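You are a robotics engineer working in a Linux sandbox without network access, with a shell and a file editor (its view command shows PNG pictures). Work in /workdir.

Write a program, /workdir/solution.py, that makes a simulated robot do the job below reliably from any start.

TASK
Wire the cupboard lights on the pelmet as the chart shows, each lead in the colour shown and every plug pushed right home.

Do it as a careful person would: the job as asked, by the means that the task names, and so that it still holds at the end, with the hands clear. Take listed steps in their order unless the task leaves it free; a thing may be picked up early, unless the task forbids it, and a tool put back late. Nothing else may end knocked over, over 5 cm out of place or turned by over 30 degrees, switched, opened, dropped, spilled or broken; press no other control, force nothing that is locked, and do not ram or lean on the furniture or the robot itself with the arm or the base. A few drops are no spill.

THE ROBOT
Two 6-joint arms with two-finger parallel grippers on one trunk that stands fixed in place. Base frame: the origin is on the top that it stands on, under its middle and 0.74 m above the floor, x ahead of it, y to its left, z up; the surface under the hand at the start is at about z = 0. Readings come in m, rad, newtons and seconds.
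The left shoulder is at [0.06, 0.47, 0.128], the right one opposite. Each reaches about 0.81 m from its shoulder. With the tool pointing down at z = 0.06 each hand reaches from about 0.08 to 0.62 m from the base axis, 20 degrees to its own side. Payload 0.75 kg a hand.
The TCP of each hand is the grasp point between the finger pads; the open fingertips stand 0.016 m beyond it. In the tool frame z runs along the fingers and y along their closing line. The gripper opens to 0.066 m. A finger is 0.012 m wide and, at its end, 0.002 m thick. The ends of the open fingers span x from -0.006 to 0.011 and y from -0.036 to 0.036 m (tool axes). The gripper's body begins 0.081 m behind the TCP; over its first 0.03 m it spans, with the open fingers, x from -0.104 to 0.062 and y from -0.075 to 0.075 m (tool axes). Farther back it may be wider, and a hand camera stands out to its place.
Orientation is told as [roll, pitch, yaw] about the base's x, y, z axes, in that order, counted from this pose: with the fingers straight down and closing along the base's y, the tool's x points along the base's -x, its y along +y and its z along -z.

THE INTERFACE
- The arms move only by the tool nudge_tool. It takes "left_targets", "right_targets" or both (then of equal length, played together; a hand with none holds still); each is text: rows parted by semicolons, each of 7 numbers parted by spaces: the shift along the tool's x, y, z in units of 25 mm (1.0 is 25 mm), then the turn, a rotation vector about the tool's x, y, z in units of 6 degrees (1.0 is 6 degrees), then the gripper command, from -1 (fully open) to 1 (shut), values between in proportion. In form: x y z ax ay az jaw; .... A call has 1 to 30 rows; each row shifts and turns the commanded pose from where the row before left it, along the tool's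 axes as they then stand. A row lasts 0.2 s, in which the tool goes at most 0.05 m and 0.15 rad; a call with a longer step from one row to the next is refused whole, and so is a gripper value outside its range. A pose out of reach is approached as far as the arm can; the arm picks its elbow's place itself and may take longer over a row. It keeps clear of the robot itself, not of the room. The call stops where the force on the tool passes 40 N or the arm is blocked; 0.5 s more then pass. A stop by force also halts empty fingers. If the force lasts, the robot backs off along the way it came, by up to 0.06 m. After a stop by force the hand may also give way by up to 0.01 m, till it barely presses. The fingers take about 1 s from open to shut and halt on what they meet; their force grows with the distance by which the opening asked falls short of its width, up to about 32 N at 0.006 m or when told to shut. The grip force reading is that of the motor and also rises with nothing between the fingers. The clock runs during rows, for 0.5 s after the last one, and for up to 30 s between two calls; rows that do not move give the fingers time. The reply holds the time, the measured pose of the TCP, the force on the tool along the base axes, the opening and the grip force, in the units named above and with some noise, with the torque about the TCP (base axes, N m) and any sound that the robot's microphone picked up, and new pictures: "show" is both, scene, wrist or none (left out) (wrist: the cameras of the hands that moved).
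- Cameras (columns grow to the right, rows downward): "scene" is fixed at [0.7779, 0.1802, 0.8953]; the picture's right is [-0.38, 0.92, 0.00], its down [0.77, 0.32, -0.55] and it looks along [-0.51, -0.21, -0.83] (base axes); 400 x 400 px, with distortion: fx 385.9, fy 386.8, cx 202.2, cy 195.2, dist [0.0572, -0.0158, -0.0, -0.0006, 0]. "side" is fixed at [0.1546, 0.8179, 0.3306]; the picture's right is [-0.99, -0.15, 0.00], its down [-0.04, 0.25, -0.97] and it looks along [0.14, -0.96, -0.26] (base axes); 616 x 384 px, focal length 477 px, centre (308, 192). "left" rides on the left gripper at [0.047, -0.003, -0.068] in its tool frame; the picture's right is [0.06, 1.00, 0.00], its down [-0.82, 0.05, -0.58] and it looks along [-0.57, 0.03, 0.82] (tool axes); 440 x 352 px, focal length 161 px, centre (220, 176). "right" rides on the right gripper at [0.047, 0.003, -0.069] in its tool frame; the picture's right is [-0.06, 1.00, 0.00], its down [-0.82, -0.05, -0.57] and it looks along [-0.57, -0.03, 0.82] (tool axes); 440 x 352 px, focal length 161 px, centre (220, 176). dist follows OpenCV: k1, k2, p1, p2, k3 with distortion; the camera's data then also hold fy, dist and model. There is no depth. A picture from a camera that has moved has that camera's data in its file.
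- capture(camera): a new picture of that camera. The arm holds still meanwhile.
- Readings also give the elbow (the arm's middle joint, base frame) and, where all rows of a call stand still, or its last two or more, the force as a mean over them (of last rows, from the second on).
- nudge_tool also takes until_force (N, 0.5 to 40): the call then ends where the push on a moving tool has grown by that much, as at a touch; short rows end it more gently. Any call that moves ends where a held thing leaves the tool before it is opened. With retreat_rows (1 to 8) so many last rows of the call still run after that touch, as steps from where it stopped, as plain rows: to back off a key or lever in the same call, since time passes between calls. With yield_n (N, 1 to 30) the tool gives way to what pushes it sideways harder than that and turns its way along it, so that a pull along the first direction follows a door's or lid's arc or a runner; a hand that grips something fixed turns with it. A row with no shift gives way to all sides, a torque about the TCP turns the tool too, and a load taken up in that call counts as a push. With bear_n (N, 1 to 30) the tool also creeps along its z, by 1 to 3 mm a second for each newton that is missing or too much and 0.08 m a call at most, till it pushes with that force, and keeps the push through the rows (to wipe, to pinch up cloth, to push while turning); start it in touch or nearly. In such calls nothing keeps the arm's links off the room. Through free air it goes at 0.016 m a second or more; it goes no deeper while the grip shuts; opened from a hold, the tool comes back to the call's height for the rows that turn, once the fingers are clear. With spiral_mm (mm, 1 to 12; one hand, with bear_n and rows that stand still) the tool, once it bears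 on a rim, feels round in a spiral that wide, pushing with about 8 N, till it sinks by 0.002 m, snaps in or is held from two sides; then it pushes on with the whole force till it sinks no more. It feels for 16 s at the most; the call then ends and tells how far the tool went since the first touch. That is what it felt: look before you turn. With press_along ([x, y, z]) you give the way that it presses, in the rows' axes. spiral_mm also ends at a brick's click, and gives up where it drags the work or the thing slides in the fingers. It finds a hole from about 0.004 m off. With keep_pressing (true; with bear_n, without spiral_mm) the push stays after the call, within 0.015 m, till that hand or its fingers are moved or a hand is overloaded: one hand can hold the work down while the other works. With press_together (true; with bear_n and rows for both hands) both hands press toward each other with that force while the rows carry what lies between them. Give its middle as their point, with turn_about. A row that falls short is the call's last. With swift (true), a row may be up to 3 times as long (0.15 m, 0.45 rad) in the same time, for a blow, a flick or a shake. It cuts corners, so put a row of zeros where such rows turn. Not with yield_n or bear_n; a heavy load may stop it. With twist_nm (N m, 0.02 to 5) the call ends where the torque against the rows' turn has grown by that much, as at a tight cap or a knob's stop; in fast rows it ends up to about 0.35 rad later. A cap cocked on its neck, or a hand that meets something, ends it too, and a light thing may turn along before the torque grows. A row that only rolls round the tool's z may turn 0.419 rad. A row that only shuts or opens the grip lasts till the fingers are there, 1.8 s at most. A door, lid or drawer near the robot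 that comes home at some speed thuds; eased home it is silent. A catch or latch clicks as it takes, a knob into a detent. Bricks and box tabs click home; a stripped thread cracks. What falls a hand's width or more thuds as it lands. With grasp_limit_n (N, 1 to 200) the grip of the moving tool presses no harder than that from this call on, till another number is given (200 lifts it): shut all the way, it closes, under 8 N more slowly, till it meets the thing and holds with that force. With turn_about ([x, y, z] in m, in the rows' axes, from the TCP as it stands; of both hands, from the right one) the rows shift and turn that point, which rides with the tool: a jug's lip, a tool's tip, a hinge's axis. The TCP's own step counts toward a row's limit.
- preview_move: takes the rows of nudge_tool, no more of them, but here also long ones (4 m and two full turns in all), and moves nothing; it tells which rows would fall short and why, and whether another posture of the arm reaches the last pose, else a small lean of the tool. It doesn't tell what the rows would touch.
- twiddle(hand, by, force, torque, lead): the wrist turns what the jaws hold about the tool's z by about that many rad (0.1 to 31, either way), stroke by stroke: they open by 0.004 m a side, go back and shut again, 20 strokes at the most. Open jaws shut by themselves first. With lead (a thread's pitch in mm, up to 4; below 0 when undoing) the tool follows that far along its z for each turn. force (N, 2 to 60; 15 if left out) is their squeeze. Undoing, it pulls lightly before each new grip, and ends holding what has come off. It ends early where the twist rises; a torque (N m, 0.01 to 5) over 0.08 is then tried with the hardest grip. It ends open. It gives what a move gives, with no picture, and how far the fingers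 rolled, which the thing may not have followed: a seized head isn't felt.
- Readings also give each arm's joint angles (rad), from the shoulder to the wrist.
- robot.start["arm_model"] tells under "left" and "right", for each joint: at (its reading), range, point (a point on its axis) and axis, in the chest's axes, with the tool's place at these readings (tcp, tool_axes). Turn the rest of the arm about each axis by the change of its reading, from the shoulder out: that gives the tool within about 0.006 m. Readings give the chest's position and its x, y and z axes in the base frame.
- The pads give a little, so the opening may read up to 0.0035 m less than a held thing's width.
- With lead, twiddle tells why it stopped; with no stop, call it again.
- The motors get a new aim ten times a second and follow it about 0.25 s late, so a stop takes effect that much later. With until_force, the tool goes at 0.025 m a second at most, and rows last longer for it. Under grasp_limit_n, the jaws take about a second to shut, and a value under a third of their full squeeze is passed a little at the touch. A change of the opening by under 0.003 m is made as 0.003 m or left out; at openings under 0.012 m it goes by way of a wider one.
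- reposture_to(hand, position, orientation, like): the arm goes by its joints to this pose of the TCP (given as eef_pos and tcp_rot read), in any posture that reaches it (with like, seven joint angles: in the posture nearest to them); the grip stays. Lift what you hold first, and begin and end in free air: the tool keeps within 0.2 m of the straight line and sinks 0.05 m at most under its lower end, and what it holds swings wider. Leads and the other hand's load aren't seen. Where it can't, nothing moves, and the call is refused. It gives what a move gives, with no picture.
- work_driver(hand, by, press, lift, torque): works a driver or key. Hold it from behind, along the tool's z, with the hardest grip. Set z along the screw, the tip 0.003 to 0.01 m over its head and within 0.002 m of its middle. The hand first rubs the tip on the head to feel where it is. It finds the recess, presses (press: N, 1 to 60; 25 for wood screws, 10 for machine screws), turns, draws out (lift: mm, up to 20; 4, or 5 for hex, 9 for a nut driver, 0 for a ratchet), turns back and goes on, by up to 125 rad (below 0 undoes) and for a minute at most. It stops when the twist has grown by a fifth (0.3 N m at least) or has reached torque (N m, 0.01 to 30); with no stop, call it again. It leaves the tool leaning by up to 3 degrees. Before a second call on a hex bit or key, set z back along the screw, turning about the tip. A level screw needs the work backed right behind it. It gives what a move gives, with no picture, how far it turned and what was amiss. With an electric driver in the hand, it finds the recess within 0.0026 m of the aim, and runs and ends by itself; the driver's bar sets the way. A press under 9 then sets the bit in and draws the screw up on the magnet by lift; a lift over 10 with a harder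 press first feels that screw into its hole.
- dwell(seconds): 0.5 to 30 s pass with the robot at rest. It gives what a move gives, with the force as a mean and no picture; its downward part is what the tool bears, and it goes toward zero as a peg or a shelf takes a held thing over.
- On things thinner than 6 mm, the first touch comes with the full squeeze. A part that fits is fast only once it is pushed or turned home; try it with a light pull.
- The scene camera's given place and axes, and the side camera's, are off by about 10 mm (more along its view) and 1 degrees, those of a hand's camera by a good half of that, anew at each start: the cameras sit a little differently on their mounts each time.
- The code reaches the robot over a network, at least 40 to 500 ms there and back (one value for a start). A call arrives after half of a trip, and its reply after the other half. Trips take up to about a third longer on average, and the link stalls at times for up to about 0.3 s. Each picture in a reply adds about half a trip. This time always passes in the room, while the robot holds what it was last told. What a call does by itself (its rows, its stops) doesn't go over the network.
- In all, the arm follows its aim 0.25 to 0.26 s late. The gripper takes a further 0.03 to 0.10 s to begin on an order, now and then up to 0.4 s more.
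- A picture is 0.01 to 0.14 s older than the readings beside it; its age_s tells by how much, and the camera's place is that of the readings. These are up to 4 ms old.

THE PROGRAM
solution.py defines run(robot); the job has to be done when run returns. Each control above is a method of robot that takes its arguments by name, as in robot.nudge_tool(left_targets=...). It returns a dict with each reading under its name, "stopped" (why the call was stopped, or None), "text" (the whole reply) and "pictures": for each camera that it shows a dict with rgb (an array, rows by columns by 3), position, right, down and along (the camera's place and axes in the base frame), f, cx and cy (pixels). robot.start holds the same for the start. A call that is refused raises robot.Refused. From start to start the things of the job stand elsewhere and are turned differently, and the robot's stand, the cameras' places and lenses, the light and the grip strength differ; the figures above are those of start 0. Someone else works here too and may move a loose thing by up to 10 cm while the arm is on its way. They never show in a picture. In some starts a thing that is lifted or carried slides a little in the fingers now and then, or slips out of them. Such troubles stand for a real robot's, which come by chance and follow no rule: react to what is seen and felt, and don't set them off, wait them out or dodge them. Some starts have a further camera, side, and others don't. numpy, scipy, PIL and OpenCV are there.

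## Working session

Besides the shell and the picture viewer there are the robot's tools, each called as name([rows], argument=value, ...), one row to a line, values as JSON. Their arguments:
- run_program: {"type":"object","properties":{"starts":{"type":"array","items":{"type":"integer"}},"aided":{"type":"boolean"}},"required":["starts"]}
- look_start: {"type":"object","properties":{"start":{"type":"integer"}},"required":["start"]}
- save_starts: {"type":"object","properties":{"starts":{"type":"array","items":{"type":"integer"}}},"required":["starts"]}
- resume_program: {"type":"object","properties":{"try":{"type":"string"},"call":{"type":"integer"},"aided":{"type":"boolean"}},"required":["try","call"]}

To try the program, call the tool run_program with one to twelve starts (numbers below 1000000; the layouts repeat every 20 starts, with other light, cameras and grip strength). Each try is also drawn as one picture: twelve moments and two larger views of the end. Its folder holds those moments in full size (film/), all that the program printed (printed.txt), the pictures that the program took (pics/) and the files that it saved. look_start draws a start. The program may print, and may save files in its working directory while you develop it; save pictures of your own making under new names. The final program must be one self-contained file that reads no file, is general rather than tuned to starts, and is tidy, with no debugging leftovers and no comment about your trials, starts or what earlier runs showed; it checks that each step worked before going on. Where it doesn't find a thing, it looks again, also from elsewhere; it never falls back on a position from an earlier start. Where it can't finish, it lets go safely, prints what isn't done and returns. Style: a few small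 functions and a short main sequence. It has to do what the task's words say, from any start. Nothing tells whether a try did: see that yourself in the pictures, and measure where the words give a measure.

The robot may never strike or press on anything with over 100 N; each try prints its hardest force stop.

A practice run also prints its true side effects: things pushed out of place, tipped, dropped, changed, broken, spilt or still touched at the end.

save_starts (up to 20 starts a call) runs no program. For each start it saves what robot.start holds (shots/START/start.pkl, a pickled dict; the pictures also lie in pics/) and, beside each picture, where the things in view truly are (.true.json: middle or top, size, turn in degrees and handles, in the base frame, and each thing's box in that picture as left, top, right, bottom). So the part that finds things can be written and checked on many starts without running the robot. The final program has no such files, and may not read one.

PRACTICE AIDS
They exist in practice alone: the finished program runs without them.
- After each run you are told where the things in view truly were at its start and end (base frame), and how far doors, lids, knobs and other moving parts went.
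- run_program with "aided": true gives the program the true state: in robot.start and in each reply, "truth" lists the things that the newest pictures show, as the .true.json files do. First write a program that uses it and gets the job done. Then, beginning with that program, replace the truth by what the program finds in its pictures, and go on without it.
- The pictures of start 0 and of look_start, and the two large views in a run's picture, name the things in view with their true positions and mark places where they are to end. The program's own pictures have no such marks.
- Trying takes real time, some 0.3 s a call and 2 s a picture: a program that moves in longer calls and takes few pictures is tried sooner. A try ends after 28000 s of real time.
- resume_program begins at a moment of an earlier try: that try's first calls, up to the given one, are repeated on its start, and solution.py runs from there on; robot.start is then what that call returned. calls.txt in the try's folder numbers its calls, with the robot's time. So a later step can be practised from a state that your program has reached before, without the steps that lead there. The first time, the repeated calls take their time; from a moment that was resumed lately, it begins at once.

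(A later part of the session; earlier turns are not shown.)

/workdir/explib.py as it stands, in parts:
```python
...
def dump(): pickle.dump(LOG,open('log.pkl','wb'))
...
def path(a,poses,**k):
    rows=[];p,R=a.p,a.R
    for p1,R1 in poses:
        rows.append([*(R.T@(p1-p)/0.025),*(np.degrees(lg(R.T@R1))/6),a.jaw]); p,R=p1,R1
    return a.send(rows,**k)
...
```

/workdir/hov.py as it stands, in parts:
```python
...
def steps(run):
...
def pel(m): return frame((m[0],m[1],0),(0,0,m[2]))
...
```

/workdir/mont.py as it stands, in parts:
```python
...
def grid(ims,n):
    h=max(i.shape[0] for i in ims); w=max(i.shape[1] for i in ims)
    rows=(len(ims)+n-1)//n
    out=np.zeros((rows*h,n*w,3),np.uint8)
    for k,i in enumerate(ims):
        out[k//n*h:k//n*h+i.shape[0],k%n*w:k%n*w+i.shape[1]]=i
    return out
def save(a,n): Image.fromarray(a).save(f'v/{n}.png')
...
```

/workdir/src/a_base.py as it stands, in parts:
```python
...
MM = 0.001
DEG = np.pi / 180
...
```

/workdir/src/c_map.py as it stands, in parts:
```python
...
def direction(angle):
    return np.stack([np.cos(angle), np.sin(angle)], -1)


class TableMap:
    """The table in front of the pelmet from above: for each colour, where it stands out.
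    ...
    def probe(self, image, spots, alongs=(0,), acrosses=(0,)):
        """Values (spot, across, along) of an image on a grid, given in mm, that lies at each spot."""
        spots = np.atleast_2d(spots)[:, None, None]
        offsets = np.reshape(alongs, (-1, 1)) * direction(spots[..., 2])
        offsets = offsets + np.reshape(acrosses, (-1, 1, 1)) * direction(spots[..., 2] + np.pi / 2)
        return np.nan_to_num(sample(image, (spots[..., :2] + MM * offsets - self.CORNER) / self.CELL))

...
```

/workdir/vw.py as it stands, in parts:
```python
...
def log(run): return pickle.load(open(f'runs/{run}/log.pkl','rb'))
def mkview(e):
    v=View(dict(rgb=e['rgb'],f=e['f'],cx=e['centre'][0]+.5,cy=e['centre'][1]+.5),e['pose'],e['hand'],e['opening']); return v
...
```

```bash
cd /workdir && cat src/e_arm.py src/f_plan.py
```

```text
class Setback(Exception):
    """A step didn't work."""


@contextlib.contextmanager
def attempt():
    """Go on after the block if a step in it doesn't work."""
    try:
        yield
    except Setback as setback:
        dev_note("SETBACK", setback)  #D
        pass


class Arm:
    """One arm, moved to true poses: its joints' offsets and friction are made up for."""
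    STIFFNESS = np.array([50, 300, 330, 100, 140, 10])
    NOTICEABLE = 0.001 * np.array([0.4, 0.4, 0.6, 3, 2, 5])

    def __init__(self, robot, side, calibration):
        self.robot, self.side, self.calibration = robot, side, calibration
        self.chain = Chain(robot.start, side)
        self.outward, self.slot = (1, 3) if side == "left" else (-1, 15)
        self.read(robot.start)
        picture = robot.start["pictures"][side]
        axes = Rotation.from_matrix(np.transpose([picture["right"], picture["down"], picture["along"]]))
        self.mount = np.linalg.inv(self.chain.pose(self.q)) @ frame(picture["position"], axes.as_rotvec())
        self.aim, self.opening, self.held, self.bias = self.q, 0.066, None, np.zeros(3)
        self.snapped = False
        # The aim must lie this far beyond a joint to move it: sag + friction, or sag - friction.
        self.sag = 0.001 * np.array([0, -12, -7, 0, 0, 0.0])
        self.friction = 0.001 * np.array([3, 10, 6, 4, 4, 3.0])

    def read(self, reply):
        turn = Rotation.from_euler("xyz", reply[self.side + "_tcp_rot"]).as_rotvec()
        pose = frame(reply[self.side + "_eef_pos"], turn) @ hand((0, 0, 0))
        self.q = self.chain.inverse(pose, np.array(reply[self.side + "_joint angles"])[Chain.JOINTS])
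        self.width = reply[self.side + "_width"]
        return reply

    def offsets(self):
        return self.calibration.mean[self.slot:self.slot + 6] + self.calibration.play

    def pose(self):
        return self.chain.pose(self.q + self.offsets())

    def solve(self, pose, near=None):
        """Joint readings at which the tool has this pose, or None."""
        q = self.chain.inverse(pose, self.chain.home if near is None else near + self.offsets())
        if q is not None and np.all(abs(q - self.chain.limits.mean(1)) < np.ptp(self.chain.limits, axis=1) / 2 - 0.05):
            return q - self.offsets()

    def look(self, free):
        """A View from the hand's camera, and those of the free sockets that it shows."""
        picture = self.send([self.aim], show="wrist")["pictures"][self.side]
        view, found = self.calibration.update(self, self.q, picture, free)
        view.hand, view.opening = self.pose(), self.width
        dev_view(self, view, found)  #D
        return view, found

    def send(self, aims, **options):
        """Play rows that lead through these joint aims."""
        for first in range(0, len(aims), 30):
            rows = []
            for before, aim in zip([self.aim, *aims[first:]], aims[first:first + 30]):
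                step = np.linalg.inv(self.chain.pose(before)) @ self.chain.pose(aim)
                row = *step[:3, 3] / 0.025, *turn_of(step) / (6 * DEG), 1 - self.opening / 0.033
                rows.append(" ".join(f"{value:.5f}" for value in row))
            reply = self.call(self.robot.nudge_tool, aim, **{self.side + "_targets": "; ".join(rows)}, **options)
        return reply

    def call(self, control, aim, **arguments):
        """Use a control of the robot that leaves the joints with this aim, unless it is stopped."""
        try:
            reply = self.read(control(**arguments))
        except self.robot.Refused as refusal:
            raise Setback(str(refusal))
        self.aim = self.q + self.sag if reply["stopped"] else aim
        dev_move(self, reply)  #D
        self.snapped |= "snap" in reply["text"]
        if reply["stopped"]:
            raise Setback(reply["stopped"])
        return reply

    def reposture(self, pose):
        """Go to a pose by the joints, which also fixes the robot's aim at a known place."""
        aim = self.chain.inverse(pose, self.chain.home)
        angles = Rotation.from_matrix((pose @ hand((0, 0, 0)))[:3, :3]).as_euler("xyz")
        self.call(self.robot.reposture_to, aim, hand=self.side, position=pose[:3, 3].tolist(),
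                  orientation=angles.tolist(), like=np.insert(aim, 2, 0).tolist())

    def follow(self, path, learn=True):
        """Move along joint angles that begin at the present ones, and learn how far the joints trail."""
        moving = np.ptp(path, axis=0) > self.NOTICEABLE
        ways = np.sign(np.diff(path, axis=0))
        aims = np.where(moving, path[1:] + self.sag + ways * self.friction, self.aim)
        self.send([*aims, aims[-1]])
        missing = np.clip(path[-1] - self.q, -0.006, 0.006) * moving * learn
        self.sag += 0.5 * missing
        self.friction = np.maximum(self.friction + 0.1 * ways[-1] * missing, 0)

    def move(self, goal, pace=1.0):
        """Move the tool on a straight line, easing in and out."""
        start, path = self.pose(), [self.q]
        shift, turn = goal[:3, 3] - start[:3, 3], turn_of(goal @ np.linalg.inv(start))
        count = 2 + int(max(np.linalg.norm(shift) / 0.025, np.linalg.norm(turn) / 0.075) / pace)
        for part in (1 - np.cos(np.linspace(0, np.pi, count + 1)[1:])) / 2:
            pose = frame(start[:3, 3] + part * shift, part * turn) @ frame(turn=turn_of(start))
            path.append(self.solve(pose, path[-1]))
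            if path[-1] is None:
                raise Setback("out of reach")
        self.follow(np.array(path))

    def travel(self, goal, height=0.10):
        """Go to a pose by way of a height that clears the boxes and the plugs in them."""
        if self.pose()[2, 3] < height - 0.01:
            self.move(raised(self.pose(), height - self.pose()[2, 3]))
        if goal[2, 3] < height - 0.01:
            self.move(raised(goal, height - goal[2, 3]))
        self.move(goal, 1.0 if goal[2, 3] >= height - 0.01 else 0.5)

    def lever(self, point):
        """How a point of the tool moves with the joints."""
        return slope(lambda q: apply(self.chain.pose(q + self.offsets()), point), self.q)[1]

    def creep(self, point, place, learn=True):
        """Bring a point of the tool slowly to a place near by, with the three big joints alone."""
        shift = place - apply(self.pose(), point)
        step = np.r_[np.linalg.solve(self.lever(point)[:, :3], shift), 0, 0, 0]
        self.follow(np.linspace(self.q, self.q + step, 3 + int(np.linalg.norm(shift) / (2 * MM))), learn)
        return apply(self.pose(), point) - place

    def grip(self, opening):
        self.opening = opening
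        self.send([self.aim] * 2)

    def relax(self):
        """Take the push off the joints."""
        self.send(list(np.linspace(self.aim, self.q + self.sag, 5)[1:]))

    def press(self, pose, point, way, force):
        """Hold a pose and push a point of the tool along a way, rocking a little against jamming."""
        lever, push = self.lever(point), force * way
        # The soft waist bears only so much; the other joints make up for it.
        excess = lever[:, 0] @ push - np.clip(lever[:, 0] @ push, -6.8, 6.8)
        aside = lever[:, 0] - (lever[:, 0] @ way) * way
        push = push - excess * aside / (aside @ aside)
        ways = np.tanh(2 * np.linalg.solve(self.chain.forward(self.q)[1], np.r_[way, 0, 0, 0]))
        aim = self.solve(pose, self.q) + self.sag + ways * self.friction + push @ lever / self.STIFFNESS
        rock = 0.15 * force * lever[2] / self.STIFFNESS
        self.send([*np.linspace(self.aim, aim, 4)[1:], aim + rock, aim - rock, aim])


def close(a, b, radius):
    return 1 / (1 + np.sum((a[:2] - b[:2]) ** 2) / radius ** 2)


def side_by_side(a, b):
    """How much two plugs lie as those of a lead that was laid out in a U."""
    along, across = (a[:2] - b[:2]) @ direction((a[2] + b[2]) / 2 + np.array([0, np.pi / 2])).T
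    return np.exp(-(along / 0.02) ** 2 - ((abs(across) - 0.06) / 0.025) ** 2 + 10 * (np.cos(a[2] - b[2]) - 1))


def identify(table, colour, seats, free, known):
    """Which plug of a colour on the table goes into which free socket, as {socket: spot}.

    The two plugs of a lead are told by the cable between them and by where they were known to be.
    """
    entries = [sockets for shade, *sockets in CHART if shade == colour and free & set(sockets)]
    if not entries:
        return {}
    plugs = [plug for plug in table.plugs(colour) if plug[3] > 0.3]
    plugs += [np.r_[known[socket][:3], 0.2] for socket in free & set(known) & set(np.ravel(entries))
              if all(close(known[socket], plug, 0.02) < 0.5 for plug in plugs)]
    trails, ends = zip(*[table.follow(colour, plug) for plug in plugs]) if plugs else ((), ())

    def worth(choice):
        total = 0
        for socket, k in choice.items():
            total += min(plugs[k][3], trails[k][20, 3] / 20) - 0.3 - 3 * (plugs[k][1] - seats[socket][1]) ** 2
            total += 0.5 * close(plugs[k], known[socket], 0.025) if socket in known else 0
        if len(choice) == 1:
            return total + link(ends[k], seats[PARTNER[socket]], 25 * MM)
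        i, k = choice.values()
        links = link(ends[i], plugs[k], 8 * MM) + link(ends[k], plugs[i], 8 * MM)
        return total + links + 0.5 * side_by_side(plugs[i], plugs[k])

    beam = [(0, {})]
    for entry in entries:
        loose = [socket for socket in entry if socket in free]
        choices = [dict(zip(loose, picks)) for picks in itertools.permutations(range(len(plugs)), len(loose))]
        options = [(worth(choice), choice) for choice in choices]
        beam += [(total + gain, {**chosen, **choice}) for total, chosen in beam for gain, choice in options
                 if gain > 0.2 and not set(choice.values()) & set(chosen.values())]
        beam = sorted(beam, key=lambda state: -state[0])[:300]
    dev_note(colour, " ".join("%.0f,%.0f:%.2f/%.2f" % (p[0] / MM, p[1] / MM, p[3], t[20, 3] / 20) for p, t in zip(plugs, trails)), [(round(float(w), 2), c) for w, c in beam[:2]])  #D
    return {socket: plugs[k] for socket, k in beam[0][1].items()}


def drape(a, b):
    """Points on the course that a lead is likely to take between its plugs at two spots."""
    t = np.linspace(0, 1, 40)[:, None]
    back_a, back_b = -direction(a[2]), -direction(b[2])
    courses = [(1 - t) ** 2 * (1 + 2 * t) * (a[:2] - BODY[0] * back_a) + t ** 2 * (3 - 2 * t) * (b[:2] - BODY[0] * back_b)
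               + 3 * t * (1 - t) * bulge * ((1 - t) * back_a + t * back_b) for bulge in np.arange(0.05, 0.35, 0.01)]
    return min(courses, key=lambda course: abs(np.linalg.norm(np.diff(course, axis=0), axis=1).sum() - CABLE - 0.07))


def nuisance(socket, seats, free, known):
    """By how much more its cable would lie on loose plugs once a plug is in its socket."""
    partner, total = PARTNER[socket], 0
    for sign, end in ((1, seats[socket]), (-1, known[socket])):
        course = drape(end, known[partner])
        for other in (free & set(known)) - {socket}:
            gaps = np.linalg.norm(course[:20 if other == partner else None] - known[other][:2], axis=1)
            total += sign * np.exp(-(gaps.min() / 0.026) ** 2)
    return total


def elbow(arm, pose):
    """How far the elbow is bent at a pose; 0 if the arm can't come down on it."""
    joints = [arm.solve(raised(pose, height)) for height in (0, 0.10 - pose[2, 3])]
    return 0 if any(q is None for q in joints) else min(q[2] for q in joints)


def reach(arms, pelmet, plug, socket):
    """The arm that best takes the plug to the socket, and how far it rolls the plug there (None if it can't)."""
    options = []
    for arm in arms:
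        taking = elbow(arm, lying(plug) @ GRIP)
        if taking > 0.3:
            options.append((0.1 * taking, arm, None))
            for roll in np.arange(0, 36, 5) * DEG * -arm.outward:
                bent = min(taking + 0.4, elbow(arm, seat(pelmet, socket, roll) @ GRIP))
                if bent > 0.5:
                    options.append((1 + min(bent, 0.85) + 0.05 * bent - 0.6 * abs(roll), arm, roll))
    return max(options, default=(0, None, None), key=lambda option: option[0])[1:]
```

```bash
cd /workdir && cat src/g_job.py src/z_dev.py build.py
```

```text
def calibrate(arm):
    """Look at the sockets from several sides."""
    for x, y, *angles in ((0.33, 0.16, 0, 45, 0), (0.35, 0.30, -30, 40, 0), (0.35, 0.20, 0, 20, -20),
                          (0.33, 0.16, -40, 20, 0), (0.33, 0.10, 30, 25, 0), (0.36, 0.06, 0, 20, -25)):
        arm.move(hand((x, y * arm.outward, 0.12), *np.multiply(angles, DEG) * [arm.outward, 1, arm.outward]))
        arm.look(range(14))


def survey(arm, free, shift):
    """Views of the arm's half of the table; the arm ends out of the other's way."""
    views, arm.opening = [], 0.066
    for x, y, pitch in ((0.30, 0.12, 10), (0.26, 0.12, -20), (0.26, 0.36, -20), (0.30, 0.36, 10)):
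        with attempt():
            pose = hand((x + shift / 2, (y + shift) * arm.outward, 0.21), pitch=pitch * DEG)
            arm.reposture(pose) if len(views) == 3 else arm.travel(pose)
            views.append(arm.look(free)[0])
    return views


def hover(arm, colour, plug, free):
    """Look at a plug from close by. Returns its exact spot and whether the fingers have room there."""
    arm.opening = AJAR
    arm.travel(raised(lying(plug) @ GRIP, 0.04))
    view = arm.look(free)[0]
    table = TableMap([view], arm.calibration.pelmet(), set(range(14)) - free)
    found = [spot for spot in table.plugs(colour, plug[2] + np.arange(-24, 25, 4) * DEG) if close(spot, plug, 0.02) > 0.5]
    if not found:
        raise Setback("the plug isn't there")
    guess = lying(found[0]) @ frame((-2 * MM, 0, 0))
    pose, strength = fit_plug(view, guess, np.array([3 * MM, 2 * MM, 0.2 * MM, 0.02, 0.02, 0.1]))
    dev_fit("table", view, pose, lying(plug), strength)  #D
    dev_note("hover", found[0][3], table.crowding(found[0]))  #D
    return np.r_[pose[:2, 3], np.arctan2(pose[1, 0], pose[0, 0])], table.crowding(found[0]) < 0.36


def take(arm, goal, thinnest, thickest):
    """Bring the open fingers down round a thing and shut them. Where they land on it, they try again."""
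    pads = (0, 0, 0.012)
    for _ in range(3):
        arm.move(raised(goal, 0.014), 0.4)
        for height in (0.004, 0, 0, 0):
            error = arm.creep(pads, apply(raised(goal, height), pads))
            dev_note("   err", error / MM)  #D
            if error[2] > 3.5 * MM or height == 0 and np.all(abs(error) < (1.5 * MM, 1.5 * MM, MM)):
                break
        if np.linalg.norm(error) < 3.5 * MM:
            arm.grip(0)
            dev_note("width", arm.width)  #D
            if thinnest < arm.width < thickest:
                return
            raise Setback("the fingers hold the wrong thing")
        dev_note("NOTE landed", error / MM)  #D
    raise Setback("something is in the fingers' way")


def pick(arm, plug):
    take(arm, lying(plug) @ GRIP, 10.5 * MM, 13.5 * MM)
    arm.held = frame(apply(np.linalg.inv(arm.pose()), lying(plug)[:3, 3]) * [1, 0, 1], turn_of(np.linalg.inv(GRIP)))


def tow(arm, table, colour, plug):
    """Take a plug's cable where that lies free, and draw the plug back to a spot with room. Returns that spot."""
    trail = table.follow(colour, plug)[0][3:17]
    beside = table.probe(table.clutter, trail, np.arange(-12, 13, 3), [-20, -16, -12, -8, 8, 12, 16, 20])
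    spot = trail[np.argmin(beside.clip(0.2).mean((1, 2)) + 0.002 * np.arange(len(trail)))]
    goal, room = hand((*spot[:2], 16.7 * MM), spot[2], 10 * DEG), table.room(spot[:2])
    dev_note("NOTE tow", (spot[:2] / MM).round(), (room[:2] / MM).round())  #D
    arm.travel(raised(goal, 0.04))
    take(arm, goal, 0.7 * MM, 7 * MM)
    arm.move(raised(arm.pose(), 8 * MM), 0.3)
    arm.move(lying(room) @ np.linalg.inv(lying(plug)) @ raised(goal, 8 * MM), 0.3)
    return room


def put_down(arm, spot):
    arm.relax()
    arm.move(frame((-0.025, 0, 0)) @ arm.pose(), 0.3)
    arm.travel(raised(lying(spot), 2 * MM) @ np.linalg.inv(arm.held))


def let_go(arm):
    arm.held = None
    with attempt():
        arm.relax()
    with attempt():
        arm.grip(AJAR)
        arm.move(arm.pose() @ frame((0, 0, -0.04)), 0.6)


class Insertion:
    """Putting the plug that an arm holds into a socket."""

    def __init__(self, arm, socket, roll, free):
        self.arm, self.pin, self.socket, self.roll, self.free = arm, PIN[COLOUR[socket]], socket, roll, free

    def mouth(self):
        return seat(self.arm.calibration.pelmet(), self.socket) @ frame(self.arm.bias + [BODY[0], 0, 0])

    def tip(self):
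        return apply(self.arm.held, (BODY[0] + self.pin, 0, 0))

    def offset(self):
        """The pin's tip from the socket's mouth: inward, to the left and up."""
        return apply(np.linalg.inv(self.mouth()) @ self.arm.pose(), self.tip())

    def goal(self, depth, left=0.0, up=0.0):
        plug = frame((depth - self.pin - BODY[0], left, up), (self.roll, 0, 0))
        return self.mouth() @ plug @ np.linalg.inv(self.arm.held)

    def sight(self):
        """Find the socket and the plug in one picture."""
        arm = self.arm
        view, found = arm.look(self.free)
        if arm.width < 8 * MM:
            raise Setback("the plug has slipped out")
        pose, strength = fit_plug(view, arm.pose() @ arm.held, np.array([2.5 * MM, 1 * MM, 0.7 * MM, 0.02, 0.09, 0.03]))
        dev_fit("hand", view, pose, arm.pose() @ arm.held, strength)  #D
        arm.held = np.linalg.inv(arm.pose()) @ pose

    def shorten(self, excess):
        """The pin ends that much short of where it was thought: move the plug along the line of sight."""
        sight = self.tip() - self.arm.mount[:3, 3]
        self.arm.held = frame(-excess * sight / (sight @ self.arm.held[:3, 0])) @ self.arm.held

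    def press(self, force):
        """Push, and tell how deep the pin is then."""
        with attempt():
            self.arm.press(self.goal(*self.offset() + [MM, 0, 0]), self.tip(), self.mouth()[:3, 0], force)
        dev_note("press", force, self.offset() / MM, self.arm.snapped)  #D
        return self.offset()[0]

    def enter(self, lift):
        """Creep up to the socket and on. Tells whether the pin went in."""
        for depth in (-5 * MM, -2 * MM, 5 * MM):
            error = self.arm.creep(self.tip(), apply(self.mouth(), (depth, 0, lift)), depth < 0)
            dev_note("   err", error / MM)  #D
        dev_note("entry", lift / MM, self.offset() / MM)  #D
        return self.press(7) > 1.8 * MM and self.press(13) > 4.2 * MM

    def push(self):
        """Push harder and harder. Tells whether the plug snapped home."""
        for force in (18, 23, 27, 31, 35):
            if not self.arm.snapped:
                self.press(force)
        return self.arm.snapped

    def run(self):
        arm = self.arm
        arm.snapped = False
        arm.travel(self.goal(-0.022))
        self.sight()
        for lift in np.array([0, 0, -1.5, 1.5, -3, 3]) * MM:
            arm.move(self.goal(-0.010), 0.2)
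            self.sight()
            entered = self.enter(lift)
            if entered and self.push():
                with attempt():
                    arm.relax()
                    dev_note("relaxed", (self.offset() + arm.bias) / MM - [self.pin / MM, 0, 0])  #D
                    arm.bias = arm.bias + 0.4 * np.clip(self.offset() - [self.pin, 0, 0], -MM, MM)
                return
            offset = self.offset()
            arm.relax()
            arm.move(self.goal(-0.016, *offset[1:]), 0.2)
            if not entered:
                self.shorten(np.clip(offset[0] - 0.5 * MM, -2 * MM, 2 * MM))
        raise Setback("the plug doesn't go in")


class Wiring:
    """What is known of the job: the free sockets, the latest views and where each socket's plug is."""

    def __init__(self, robot):
        self.calibration = Calibration()
        self.arms = [Arm(robot, side, self.calibration) for side in ("left", "right")]
        self.free, self.tries = set(range(14)), np.zeros(14)
        self.views, self.known, self.table = {}, {}, None

    def look(self, arms, shift=0.0):
        for view in itertools.chain(*self.views.values()):
            view.worth = 0.01
        for arm in arms:
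            self.views[arm] = survey(arm, self.free, shift)

    def seats(self):
        pelmet = self.calibration.pelmet()
        return [np.r_[seat(pelmet, socket)[:2, 3], self.calibration.mean[2]] for socket in range(14)]

    def choose(self):
        """The next move as (arm, socket, roll): a plug that lies free and whose cable won't cover others."""
        pelmet, seats, found = self.calibration.pelmet(), self.seats(), {}
        self.table = TableMap(list(itertools.chain(*self.views.values())), pelmet, set(range(14)) - self.free)
        dev_map(self.table)  #D
        for colour in PIN:
            found.update(identify(self.table, colour, seats, self.free, self.known))
        self.known.update(found)

        def cost(socket):
            plug = found[socket]
            return (nuisance(socket, seats, self.free, self.known) + 0.5 * max(self.table.crowding(plug) - 0.3, 0)
                    - plug[0] - 0.15 * (PARTNER[socket] not in self.free) + 0.3 * max(self.tries[socket] - 1, 0))

        for socket in sorted(found, key=cost):
            arm, roll = reach(self.arms, pelmet, found[socket], socket)
            if arm:
                return arm, socket, roll

    def fetch(self, arm, socket):
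        """Take a socket's plug into the hand; where the fingers have no room, draw it out instead."""
        plug, roomy = hover(arm, COLOUR[socket], self.known.pop(socket), self.free)
        self.known[socket] = plug
        if roomy or self.tries[socket] % 3 == 2:
            with attempt():
                return pick(arm, plug)
            let_go(arm)
        self.known[socket] = tow(arm, self.table, COLOUR[socket], plug)

    def step(self, arm, socket, roll):
        """Take one plug to its socket. If it isn't in at the end, it lies on the table again."""
        dev_note("\nSTEP", COLOUR[socket], np.r_[self.known[socket][:4]], socket, arm.side, 99 if roll is None else roll / DEG)  #D
        with attempt():
            self.fetch(arm, socket)
            if arm.held is not None and roll is not None:
                Insertion(arm, socket, roll, self.free).run()
                self.free.remove(socket)
                self.known[socket] = self.seats()[socket]
        if socket in self.free and arm.held is not None and arm.width > 8 * MM:
            self.known[socket] = self.table.room([self.seats()[socket][0] - 0.09, 0 if roll is None else self.known[socket][1]])
            with attempt():
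                put_down(arm, self.known[socket])
        self.tries[socket] += 1
        let_go(arm)
        self.look([arm])


def run(robot):
    wiring = Wiring(robot)
    for arm in wiring.arms:
        arm.reposture(hand((0.25, 0.38 * arm.outward, 0.22)))
    for arm in wiring.arms:
        calibrate(arm)
        wiring.look([arm])
    for view in itertools.chain(*wiring.views.values()):
        view.worth = 1
    shifts = [0.04, -0.04, 0.07]
    for _ in range(DEV_STEPS):
        move = wiring.choose() if wiring.free else None
        if move:
            wiring.step(*move)
        elif wiring.free and shifts:
            dev_note("NOTE nothing found")  #D
            wiring.look(wiring.arms, shifts.pop(0))
        else:
            break
    print("free", wiring.free)


import pickle, time, traceback
np.set_printoptions(suppress=True, precision=3, linewidth=250, legacy="1.25")
DEV_STEPS = 3
DEV = dict(notes=open("notes.txt", "w"), log=[], calls=0, t=0.0, truth=None)


def dev_note(*a):
    print(DEV["calls"], *a, file=DEV["notes"], flush=True)


def dev_view(arm, view, found):
    DEV["log"].append(dict(kind="view", call=DEV["calls"], side=arm.side, q=arm.q, pose=view.pose, hand=view.hand, opening=view.opening, found=found, rgb=view.rgb.astype(np.uint8), f=view.focal, centre=view.centre, mean=arm.calibration.mean, play=arm.calibration.play, truth=DEV["truth"]))


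def dev_move(arm, reply):
    DEV["log"].append(dict(kind="move", call=DEV["calls"], side=arm.side, q=arm.q, aim=arm.aim, sag=arm.sag.copy(), friction=arm.friction.copy(), force=reply[arm.side + "_force"], width=arm.width, t=reply["time_s"], pose=arm.pose()))
    extra = [l for l in reply["text"].split("\n") if not l.startswith(("left", "right", "chest", "time", "stops so far"))]
    if extra or reply["stopped"]:
        dev_note("   >>", reply["stopped"], extra)


def dev_truth(pose):
    T = [t for t in DEV["truth"] or [] if "plug" in t["name"]]
    if T:
        t = min(T, key=lambda t: np.linalg.norm(t["centre"] - pose[:3, 3]))
        return t["name"], t["centre"], t["yaw"], t["tilt"]


def dev_fit(tag, view, pose, prior, strength):
    d = np.linalg.inv(prior) @ pose
    DEV["log"].append(dict(kind="fit", call=DEV["calls"], tag=tag, pose=pose, prior=prior, strength=strength))
    dev_note("fit", tag, "%.2f" % strength, (d[:3, 3] / MM).round(1), (turn_of(d) / DEG).round(1), "at", pose[:3, 3], dev_truth(pose) or "")


def dev_look(arm):
    if DEV["truth"] is not None:
        arm.send([arm.aim], show="wrist")
        dev_note("truth", dev_truth(arm.pose()))


def dev_map(table):
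    im = table.rgb.clip(0, 255).astype(np.uint8).transpose(1, 0, 2)[::-1, ::-1, ::-1]
    cv2.imwrite("map%03d.jpg" % DEV["calls"], im)


class DevRobot:
    def __init__(self, robot):
        self.robot, self.start, self.Refused = robot, robot.start, robot.Refused

    def __getattr__(self, name):
        def call(**k):
            reply = getattr(self.robot, name)(**k)
            DEV["calls"] += 1
            DEV["t"] = reply.get("time_s", DEV["t"])
            if reply.get("pictures"):
                DEV["truth"] = reply.get("truth")
            return reply
        return call


job = run


def run(robot):
    began = time.time()
    try:
        job(DevRobot(robot))
    except Exception:
        print(traceback.format_exc()[-700:])
    print("calls", DEV["calls"], "robot s", round(DEV["t"]), "real s", round(time.time() - began))
    pickle.dump(DEV["log"], open("log.pkl", "wb"))
import sys,glob,re
final='final' in sys.argv
t=''.join(open(f).read() for f in sorted(glob.glob('src/[a-y]_*.py' if final else 'src/[a-z]_*.py')))
if final: t=''.join(l for l in t.splitlines(True) if not l.rstrip().endswith('#D'))
for a in sys.argv[1:]:
    if '=' in a: t+='\n'+a+'\n'
open('solution.py','w').write(t); compile(t,'solution.py','exec'); print(len(t.splitlines()),'lines')
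```

```bash
cd /workdir && cat sm.py tr.py mp.py vw.py hov.py plan_t.py cal_t.py; ls runs | tail -30; nproc
```

```text
import sys,re,numpy as np
def nums(s): return [float(x) for x in re.findall(r'-?\d+\.?\d*(?:e-?\d+)?',s)]
brief='-b' in sys.argv
def show(o):
    if not brief or re.search(r'[\[<]| [HTwcs]-?\d|E.*E|P3\d|R[3-9]',o) or (o and '!' not in o): print(o)
for run in [a for a in sys.argv[1:] if a[0]!='-']:
    print('==',run); o=''; call=0
    for l in open(f'runs/{run}/notes.txt'):
        w=l.split()
        if not w: continue
        if w[0]=='STEP':
            n=nums(l); show(o); o=f'{call} {w[1][0]}({n[0]*1e3:.0f},{n[1]*1e3:.0f},{n[2]*57.3:.0f})>{n[4]:.0f}{w[-2][0]}{abs(n[5]):.0f}'; continue
        call=w[0]
        if len(w)<2: continue
        n=nums(' '.join(w[2:]))
        if w[1]=='fit' and w[2]=='table': o+='' if n[0]>1.0 else f' T{n[0]:.1f}'
        elif w[1]=='hover': o+=('' if n[0]>0.5 else f' s{n[0]:.2f}')+('' if n[1]<0.3 else f' c{n[1]:.2f}')
        elif w[1]=='fit' and (n[0]<0.85 or max(map(abs,n[1:4]))>2.5 or abs(n[5])>5): o+=' H%.2f:%.0f,%.0f,%.0f,%.0f°'%(n[0],*n[1:4],n[5])
        elif w[1]=='width': o+='' if 0.0113<n[0]<0.0123 else f' w{n[0]*1e3:.1f}'
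        elif w[1]=='entry': o+=' E%.1f,%.0f,%.0f'%tuple(n[1:4])
        elif w[1]=='press': last=(n[0],n[1]); o=re.sub(r' P\S+$','',o)+' P%d:%.0f%s'%(n[0],n[1],'!' if 'True' in l else '')
        elif w[1]=='relaxed': o+=' R%.1f,%.1f,%.1f'%tuple(n[:3])
        elif w[1]=='SETBACK': o+=f' [{call} '+' '.join(w[2:])[:45]+']'
        elif w[1]=='NOTE': o+=f' <{call} '+' '.join(w[2:])[:60]+'>'
        elif w[1]=='>>' and 'heard' in l and 'snap' not in l: o+=' '+re.search(r'heard: ([a-z ,]*)',l).group(1)
    show(o)
from vw import *
run=sys.argv[1]; L=log(run)
for rng in sys.argv[2:]:
    a,b=map(int,rng.split('-'))
    for e in L:
        if a<=e['call']<=b:
            if e['kind']=='move': print(e['call'],e['side'][0],(e['pose'][:3,3]*1e3).round(1),'F',np.array(e['force']).round(0),'dq',((e['aim']-e['q'])*1e3).round(0),'sag',(e['sag']*1e3).round(0)[:3],'w%.1f'%(e['width']*1e3))
            if e['kind']=='fit': print('   fit',((e['pose']@(hand((-2.5*MM,0,15.5*MM),pitch=20*DEG)))[:3,3]*1e3).round(1))
    print()
from mont import *
import glob
ims=[]
for a in sys.argv[1:]:
    run,call,*y=a.split(':'); fs=sorted(glob.glob(f'runs/{run}/map*.jpg'),key=lambda f:int(f.split('map')[1][:-4]))
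    f=[f for f in fs if int(f.split('map')[1][:-4])<=int(call)][-1]
    im=cv2.imread(f)[...,::-1]
    if y: c=int((620-int(y[0]))/1.25); im=up(im[40:370,max(c-150,0):max(c-150,0)+300],1.3)
    else: im=im[40:370,90:-90]
    im=np.ascontiguousarray(im); cv2.putText(im,a,(3,14),0,0.5,(255,255,0),1); ims.append(im)
save(grid(ims,3 if y else 1),'a')
from mont import *
import glob
exec(''.join(open(f).read() for f in sorted(glob.glob('src/[a-d]_*.py'))))
np.set_printoptions(suppress=True,precision=2,linewidth=220)
def log(run): return pickle.load(open(f'runs/{run}/log.pkl','rb'))
def mkview(e):
    v=View(dict(rgb=e['rgb'],f=e['f'],cx=e['centre'][0]+.5,cy=e['centre'][1]+.5),e['pose'],e['hand'],e['opening']); return v
def draw(im,v,pose,k,col,o):
    for ed in plug_edges(pose,v.pose[:3,3]):
        u=(v.project(apply(pose,ed))+.5-o)*k-.5
        cv2.line(im,*[tuple((x*16).astype(int)) for x in u],col,1,cv2.LINE_AA,4)
def crop(L,call,k=4,w=50,h=55,lines=True):
    e=[e for e in L if e['kind']=='view' and e['call']==call][0]; v=mkview(e)
    F=[f for f in L if f['kind']=='fit' and f['call']==call]
    c=v.project(F[0]['pose'][:3,3]) if F else v.project(apply(e['hand'],(0,0,0.015)))
    o=np.clip(c.astype(int)-[w,h],0,[440-2*w,352-2*h]); im=up(e['rgb'][o[1]:o[1]+2*h,o[0]:o[0]+2*w],k)
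    if lines:
        for f in F: draw(im,v,f['pose'],k,(0,255,0),o)
        m=e['mean']; P=frame((m[0],m[1],0),(0,0,m[2]))
        for u in v.project(apply(P,np.c_[np.zeros(14),SOCKET_Y,np.full(14,SOCKET_Z)])):
            u=(u+.5-o)*k-.5
            if abs(u).max()<2000: cv2.drawMarker(im,tuple(u.round().astype(int)),(255,255,0),cv2.MARKER_CROSS,7)
    im=flip(im); cv2.putText(im,str(call),(3,14),0,0.5,(255,255,0),1); return im
if __name__=='__main__':
    L=log(sys.argv[1]); C=list(map(int,sys.argv[2:]))
    save(grid([crop(L,c,3) for c in C],4),'a')
from vw import *
import re,time
def nums(s): return [float(x) for x in re.findall(r'-?\d+\.?\d*(?:e-?\d+)?',s)]
def steps(run):
    out=[]; free=set(range(14))
    for l in open(f'runs/{run}/notes.txt'):
        w=l.split()
        if len(w)<2: continue
        if w[0]=='STEP': n=nums(l); cur=dict(colour=w[1],plug=np.array(n[:4]),socket=int(n[4]),free=set(free),side=w[-2],set=''); out.append(cur)
        elif w[1]=='fit' and w[2]=='table': cur['call']=int(w[0]); cur['T']=float(w[3])
        elif w[1]=='relaxed': free.discard(cur['socket'])
        elif w[1]=='SETBACK': cur['set']=' '.join(w[2:])[:25]
    return out
def pel(m): return frame((m[0],m[1],0),(0,0,m[2]))
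if __name__=='__main__':
  R=[]
  for run in sys.argv[1:]:
    L=log(run)
    for s in steps(run):
        if 'call' not in s: continue
        e=[e for e in L if e['kind']=='view' and e['call']==s['call']][0]
        T=TableMap([mkview(e)],pel(e['mean']),set(range(14))-s['free'])
        P=[p for p in T.plugs(s['colour']) if np.linalg.norm(p[:2]-s['plug'][:2])<0.02]
        p=P[0] if P else np.r_[s['plug'][:3],0]
        im=crop(L,s['call'],2,40,55,False).copy(); c=T.crowding(p)
        cv2.putText(im,'%s s%.2f c%.2f'%(run[9:],p[3],c),(3,212),0,0.42,(255,255,0),1)
        d=(p[:2]-s['plug'][:2])@direction(np.array([p[2],p[2]+np.pi/2])).T
        R.append((c,p[3],im,d,p[2]-s['plug'][2],s['T']))
  pickle.dump(R,open('hov.pkl','wb'))
from hov import *
NOTES=[]
def dev_note(*a): NOTES.append(a)
exec(open('src/f_plan.py').read())
def seats_of(m): return np.array([np.r_[seat(pel(m),s)[:2,3],m[2],1] for s in range(14)])
def table_at(L,call,free):
    V={}
    for side in ('left','right'):
        E=[e for e in L if e['kind']=='view' and e['side']==side and e['call']<=call and e['hand'][2,3]>0.18][-4:]
        V[side]=E
    last=max(e['call'] for E in V.values() for e in E); views=[]
    for E in V.values():
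        for e in E:
            v=mkview(e); v.worth=1 if (E[-1]['call']==last or call<45) else 0.01; views.append(v)
    m=[e for e in L if e['kind']=='view' and e['call']==last][0]['mean']
    return TableMap(views,pel(m),set(range(14))-free),m
def px(p): return (int((0.62-p[1])/1.25e-3),int((0.53-p[0])/1.25e-3))
def pic(T,known,free,seats,order=None):
    im=np.ascontiguousarray(T.rgb.clip(0,255).astype(np.uint8).transpose(1,0,2)[::-1,::-1])
    for s,p in known.items():
        if s in free: cv2.putText(im,str(s)+('' if order is None else '/%d'%order.index(s)),(px(p)[0]-8,px(p)[1]-20),0,0.45,(255,255,0),1)
    return im
if __name__=='__main__':
  ims=[]
  for run in sys.argv[1:]:
    L=log(run); free=set(range(14)); T,m=table_at(L,42,free); seats=seats_of(m); known={}
    for c in PIN: known.update(identify(T,c,seats,free,known))
    k0=dict(known); order=[]; costs=[]
    while free&set(known):
        par=lambda s:next(sum(p)-s for _,*p in CHART if s in p)
        C={s:nuisance(s,seats,free,known)-known[s][0]-0.1*(par(s) not in free) for s in free&set(known)}
        s=min(C,key=C.get); costs.append(nuisance(s,seats,free,known)); order.append(s); free.remove(s); known[s]=seats[s]
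    print(run,order,np.array(costs))
    ims.append(pic(T,k0,set(range(14)),seats,order)[40:300,90:-90])
  save(grid(ims,1),'a')
from vw import *
import types,time
S=pickle.load(open('shots/0/start.pkl','rb')); C={s:Chain(S,s) for s in ('left','right')}
def shots(L):
    out=[]
    for e in [e for e in L if e['kind']=='view' and e['call']<=42 and e['hand'][2,3]<0.16]:
        slot=3 if e['side']=='left' else 15; own=e['mean'][slot:slot+12]; ch=C[e['side']]
        mount=np.linalg.inv(e['hand']@frame(own[6:9],own[9:]))@e['pose']
        out.append((types.SimpleNamespace(slot=slot,chain=ch,mount=mount),e['q'],dict(rgb=e['rgb'],f=e['f'],cx=e['centre'][0]+.5,cy=e['centre'][1]+.5)))
    return out
for run in sys.argv[1:]:
    sh=shots(log(run)); o=run; t=time.time()
    for x in (0.36,0.40,0.44,0.48):
        c=Calibration(x); n=[len(c.update(*s,range(14))[1]) for s in sh]
        o+=' | %.0f,%.0f s%.0f n%d+%d'%(c.mean[0]*1e3,c.mean[1]*1e3,c.score,sum(n[:6]),sum(n[6:]))
    print(o,'%.0fs'%(time.time()-t))
012_start8
013_start0
014_start0
015_start0
016_start0
017_start0
017_start10
017_start13
017_start5
018_start0
018_start1
018_start13
018_start18
018_start2
018_start3
018_start5
018_start7
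019_start18
019_start3
019_start5
020_start21
020_start23
020_start25
020_start27
020_start28
020_start29
020_start32
020_start35
020_start38
020_start39
2
```

View /workdir/start0/pics/000_scene.png

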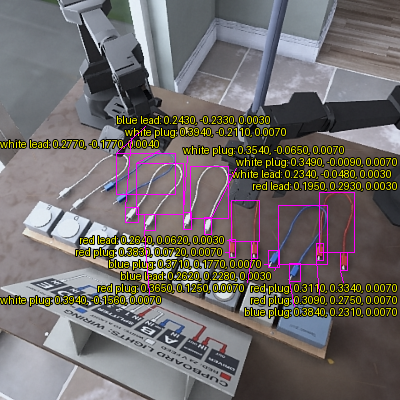

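```bash
cd /workdir && cat > prs.py <<'E'
import sys,re,glob,os
def nums(s): return [float(x) for x in re.findall(r'-?\d+\.?\d*(?:e-?\d+)?',s)]
for d in sorted(sum([glob.glob('runs/'+a+'*') for a in sys.argv[1:]],[])):
    if not os.path.exists(d+'/notes.txt'): continue
    R={}
    for l in open(d+'/notes.txt'):
        w=l.split()
        if len(w)<2: continue
        if w[0]=='STEP': n=nums(l); s=int(n[4]); side=w[-2][0]
        elif w[1]=='press':
            f=nums(' '.join(w[2:]))[0]
            if 'True' in l: R.setdefault(s,''); R[s]+='%d'%f+side
            elif f>=35: R.setdefault(s,''); R[s]+='x'
    print(d[5:].ljust(12),' '.join(R.get(s,'-').ljust(5) for s in range(14)))
E
python prs.py 017 018 019 020; diff <(sed -n '/def press/,$p' src_018/e_arm.py) <(sed -n '/def press/,$p' src/e_arm.py)
```

```text
017_start0   -     -     17l   23l   17l   -     11r   -     11r   17r   11r   -     -     17r  
017_start10  17l   17l   17l   -     17l   29l   11l   11l   11r   -     17r   17r   11r   -    
017_start13  -     -     -     17l   -     -     -     -     -     -     -     -     -     -    
017_start5   -     -     -     -     -     23l   -     23r   11r   -     29r   -     -     -    
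018_start0   18l   18l   27l   23l   18l   18r   13r   23r   23r   23r   18r   18r   23r   23r  
018_start1   23l   18l   18l   23l   23l   23l   13l   18r   18r   18r   23r   27r   23r   23r  
018_start13  18l   18l   23l   18l   23l   23l   18l   18r   23r   27r   18r   23r   23r   18r  
018_start18  23l   18l   23l   -     -     -     18l   -     -     -     -     -     -     -    
018_start2   23l   23l   23l   23l   18l   23l   13l   23l   23r   23r   23r   31r   23r   23r  
018_start3   23l   18l   23l   18l   27l   18l   18l   23r   23r   -     18r   31r   23r   27r  
018_start5   23l   18l   -     23l   18l   18l   -     18r   18r   23r   23r   18r   23r   23r  
018_start7   18l   23l   27l   31l   27l   31l   -     23r   18r   18r   23r   23r   27r   -    
019_start18  -     -     -     -     -     -     -     -     -     -     -     -     -     -    
019_start3   -     -     -     -     -     -     -     -     -     -     -     -     -     -    
019_start5   -     -     -     -     -     -     -     -     -     -     -     -     -     -    
020_start21  18l   23l   18l   13l   18l   18l   18l   23r   18r   18r   18r   18r   27r   23r  
020_start23  -     -     -     -     23l   23l   18l   18r   23r   18r   27r   23r   27r   23r  
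020_start25  18l   18l   18l   18l   23l   18l   18l   18r   18r   -     -     -     -     -    
020_start27  23l   23l   18l   18l   23l   23l   18r   27r   23r   18r   27r   18r   27r   31r  
020_start28  13l   18l   18l   xxxx18l 23l   13r   18r   18r   18r   23r   27r   27r   23r   23r  
020_start29  18l   23l   18l   23l   23l   18r   23r   18r   13r   23r   18r   23r   27r   23r  
020_start32  23l   23l   23l   23l   18l   23l   23l   18r   18r   18r   27r   27r   27r   23r  
020_start35  13l   18l   23l   23l   18l   23l   13r   18l   18r   27r   18r   18r   23r   27r  
020_start38  23l   23l   23l   18l   18l   23l   18l   18r   18r   18r   18r   18r   27r   18r  
020_start39  -     -     -     -     -     -     13r   23r   27r   13r   23r   18r   18r   23r  
5c5
<         excess = lever[:, 0] @ push - np.clip(lever[:, 0] @ push, -5, 5)
---
>         excess = lever[:, 0] @ push - np.clip(lever[:, 0] @ push, -6.8, 6.8)
11c11
<         self.send([*np.linspace(self.aim, aim, 3)[1:], aim + rock, aim - rock, aim])
---
>         self.send([*np.linspace(self.aim, aim, 4)[1:], aim + rock, aim - rock, aim])
```

```bash
cd /workdir && cat > cov_t.py <<'E'
from hov import *
def covering(T,plug):
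    lines=np.array([np.r_[plug[:2]+side*MM*direction(plug[2]+np.pi/2),plug[2]+a*DEG] for side in range(-12,13,1) for a in range(-50,51,4)])
    al=np.arange(-25,46,2.5)
    v=T.probe(T.clutter,lines,al,[-1.5,0,1.5]).max(1); s=T.probe(T.seen,lines,al)[:,0]
    v=np.where(s>0.9,v,np.nan)
    sc=np.nanmin(np.c_[v,np.ones(len(v))],1)*(np.isfinite(v[:,-8:]).sum(1)>=3)
    k=sc.argmax(); return sc[k],lines[k]
R=[]
for run in sys.argv[1:]:
    L=log(run)
    for s in steps(run):
        if 'call' not in s: continue
        e=[e for e in L if e['kind']=='view' and e['call']==s['call']][0]
        f=[e for e in L if e['kind']=='fit' and e['call']==s['call']][0]['pose']
        T=TableMap([mkview(e)],pel(e['mean']),set(range(14))-s['free'])
        p=np.r_[f[:2,3],np.arctan2(f[1,0],f[0,0])]
        c,line=covering(T,p)
        g=np.arange(-45,60,0.6); a=np.arange(-40,40,0.6)
        im=np.dstack([T.probe(np.float32(T.rgb[...,k]),p,g,a)[0] for k in range(3)]).clip(0,255).astype(np.uint8).transpose(1,0,2)[::-1,::-1].copy()
        cl=T.probe(T.clutter,p,g,a)[0]; sn=T.probe(T.seen,p,g,a)[0]
        cv2.putText(im,'%s:%d'%(run[1:3]+'_'+run[9:],s['call']),(2,12),0,0.4,(255,255,0),1); cv2.putText(im,'%.2f'%c,(2,170),0,0.45,(255,255,0),1)
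        R.append((c,run,s['call'],im,p,cl,sn))
pickle.dump(R,open('cov.pkl','wb'))
R.sort(key=lambda r:-r[0]); print(len(R),np.round([r[0] for r in R[:60]],2))
save(grid([r[3] for r in R[:40]],8),'a')
E
time python cov_t.py $(cd runs; ls -d 018* 019* 020* | grep -v start39)
```

```text
270 [0.71 0.71 0.61 0.57 0.53 0.53 0.49 0.47 0.46 0.44 0.43 0.42 0.42 0.41 0.39 0.39 0.37 0.36 0.35 0.34 0.32 0.32 0.32 0.3  0.27 0.24 0.21 0.2  0.17 0.15 0.12 0.12 0.11 0.11 0.11 0.11 0.11 0.11 0.1  0.1  0.1  0.1  0.09
 0.09 0.09 0.09 0.09 0.08 0.08 0.08 0.08 0.08 0.08 0.08 0.08 0.08 0.08 0.08 0.08 0.08]
real	0m43.129s
user	0m41.981s
sys	0m2.100s
```

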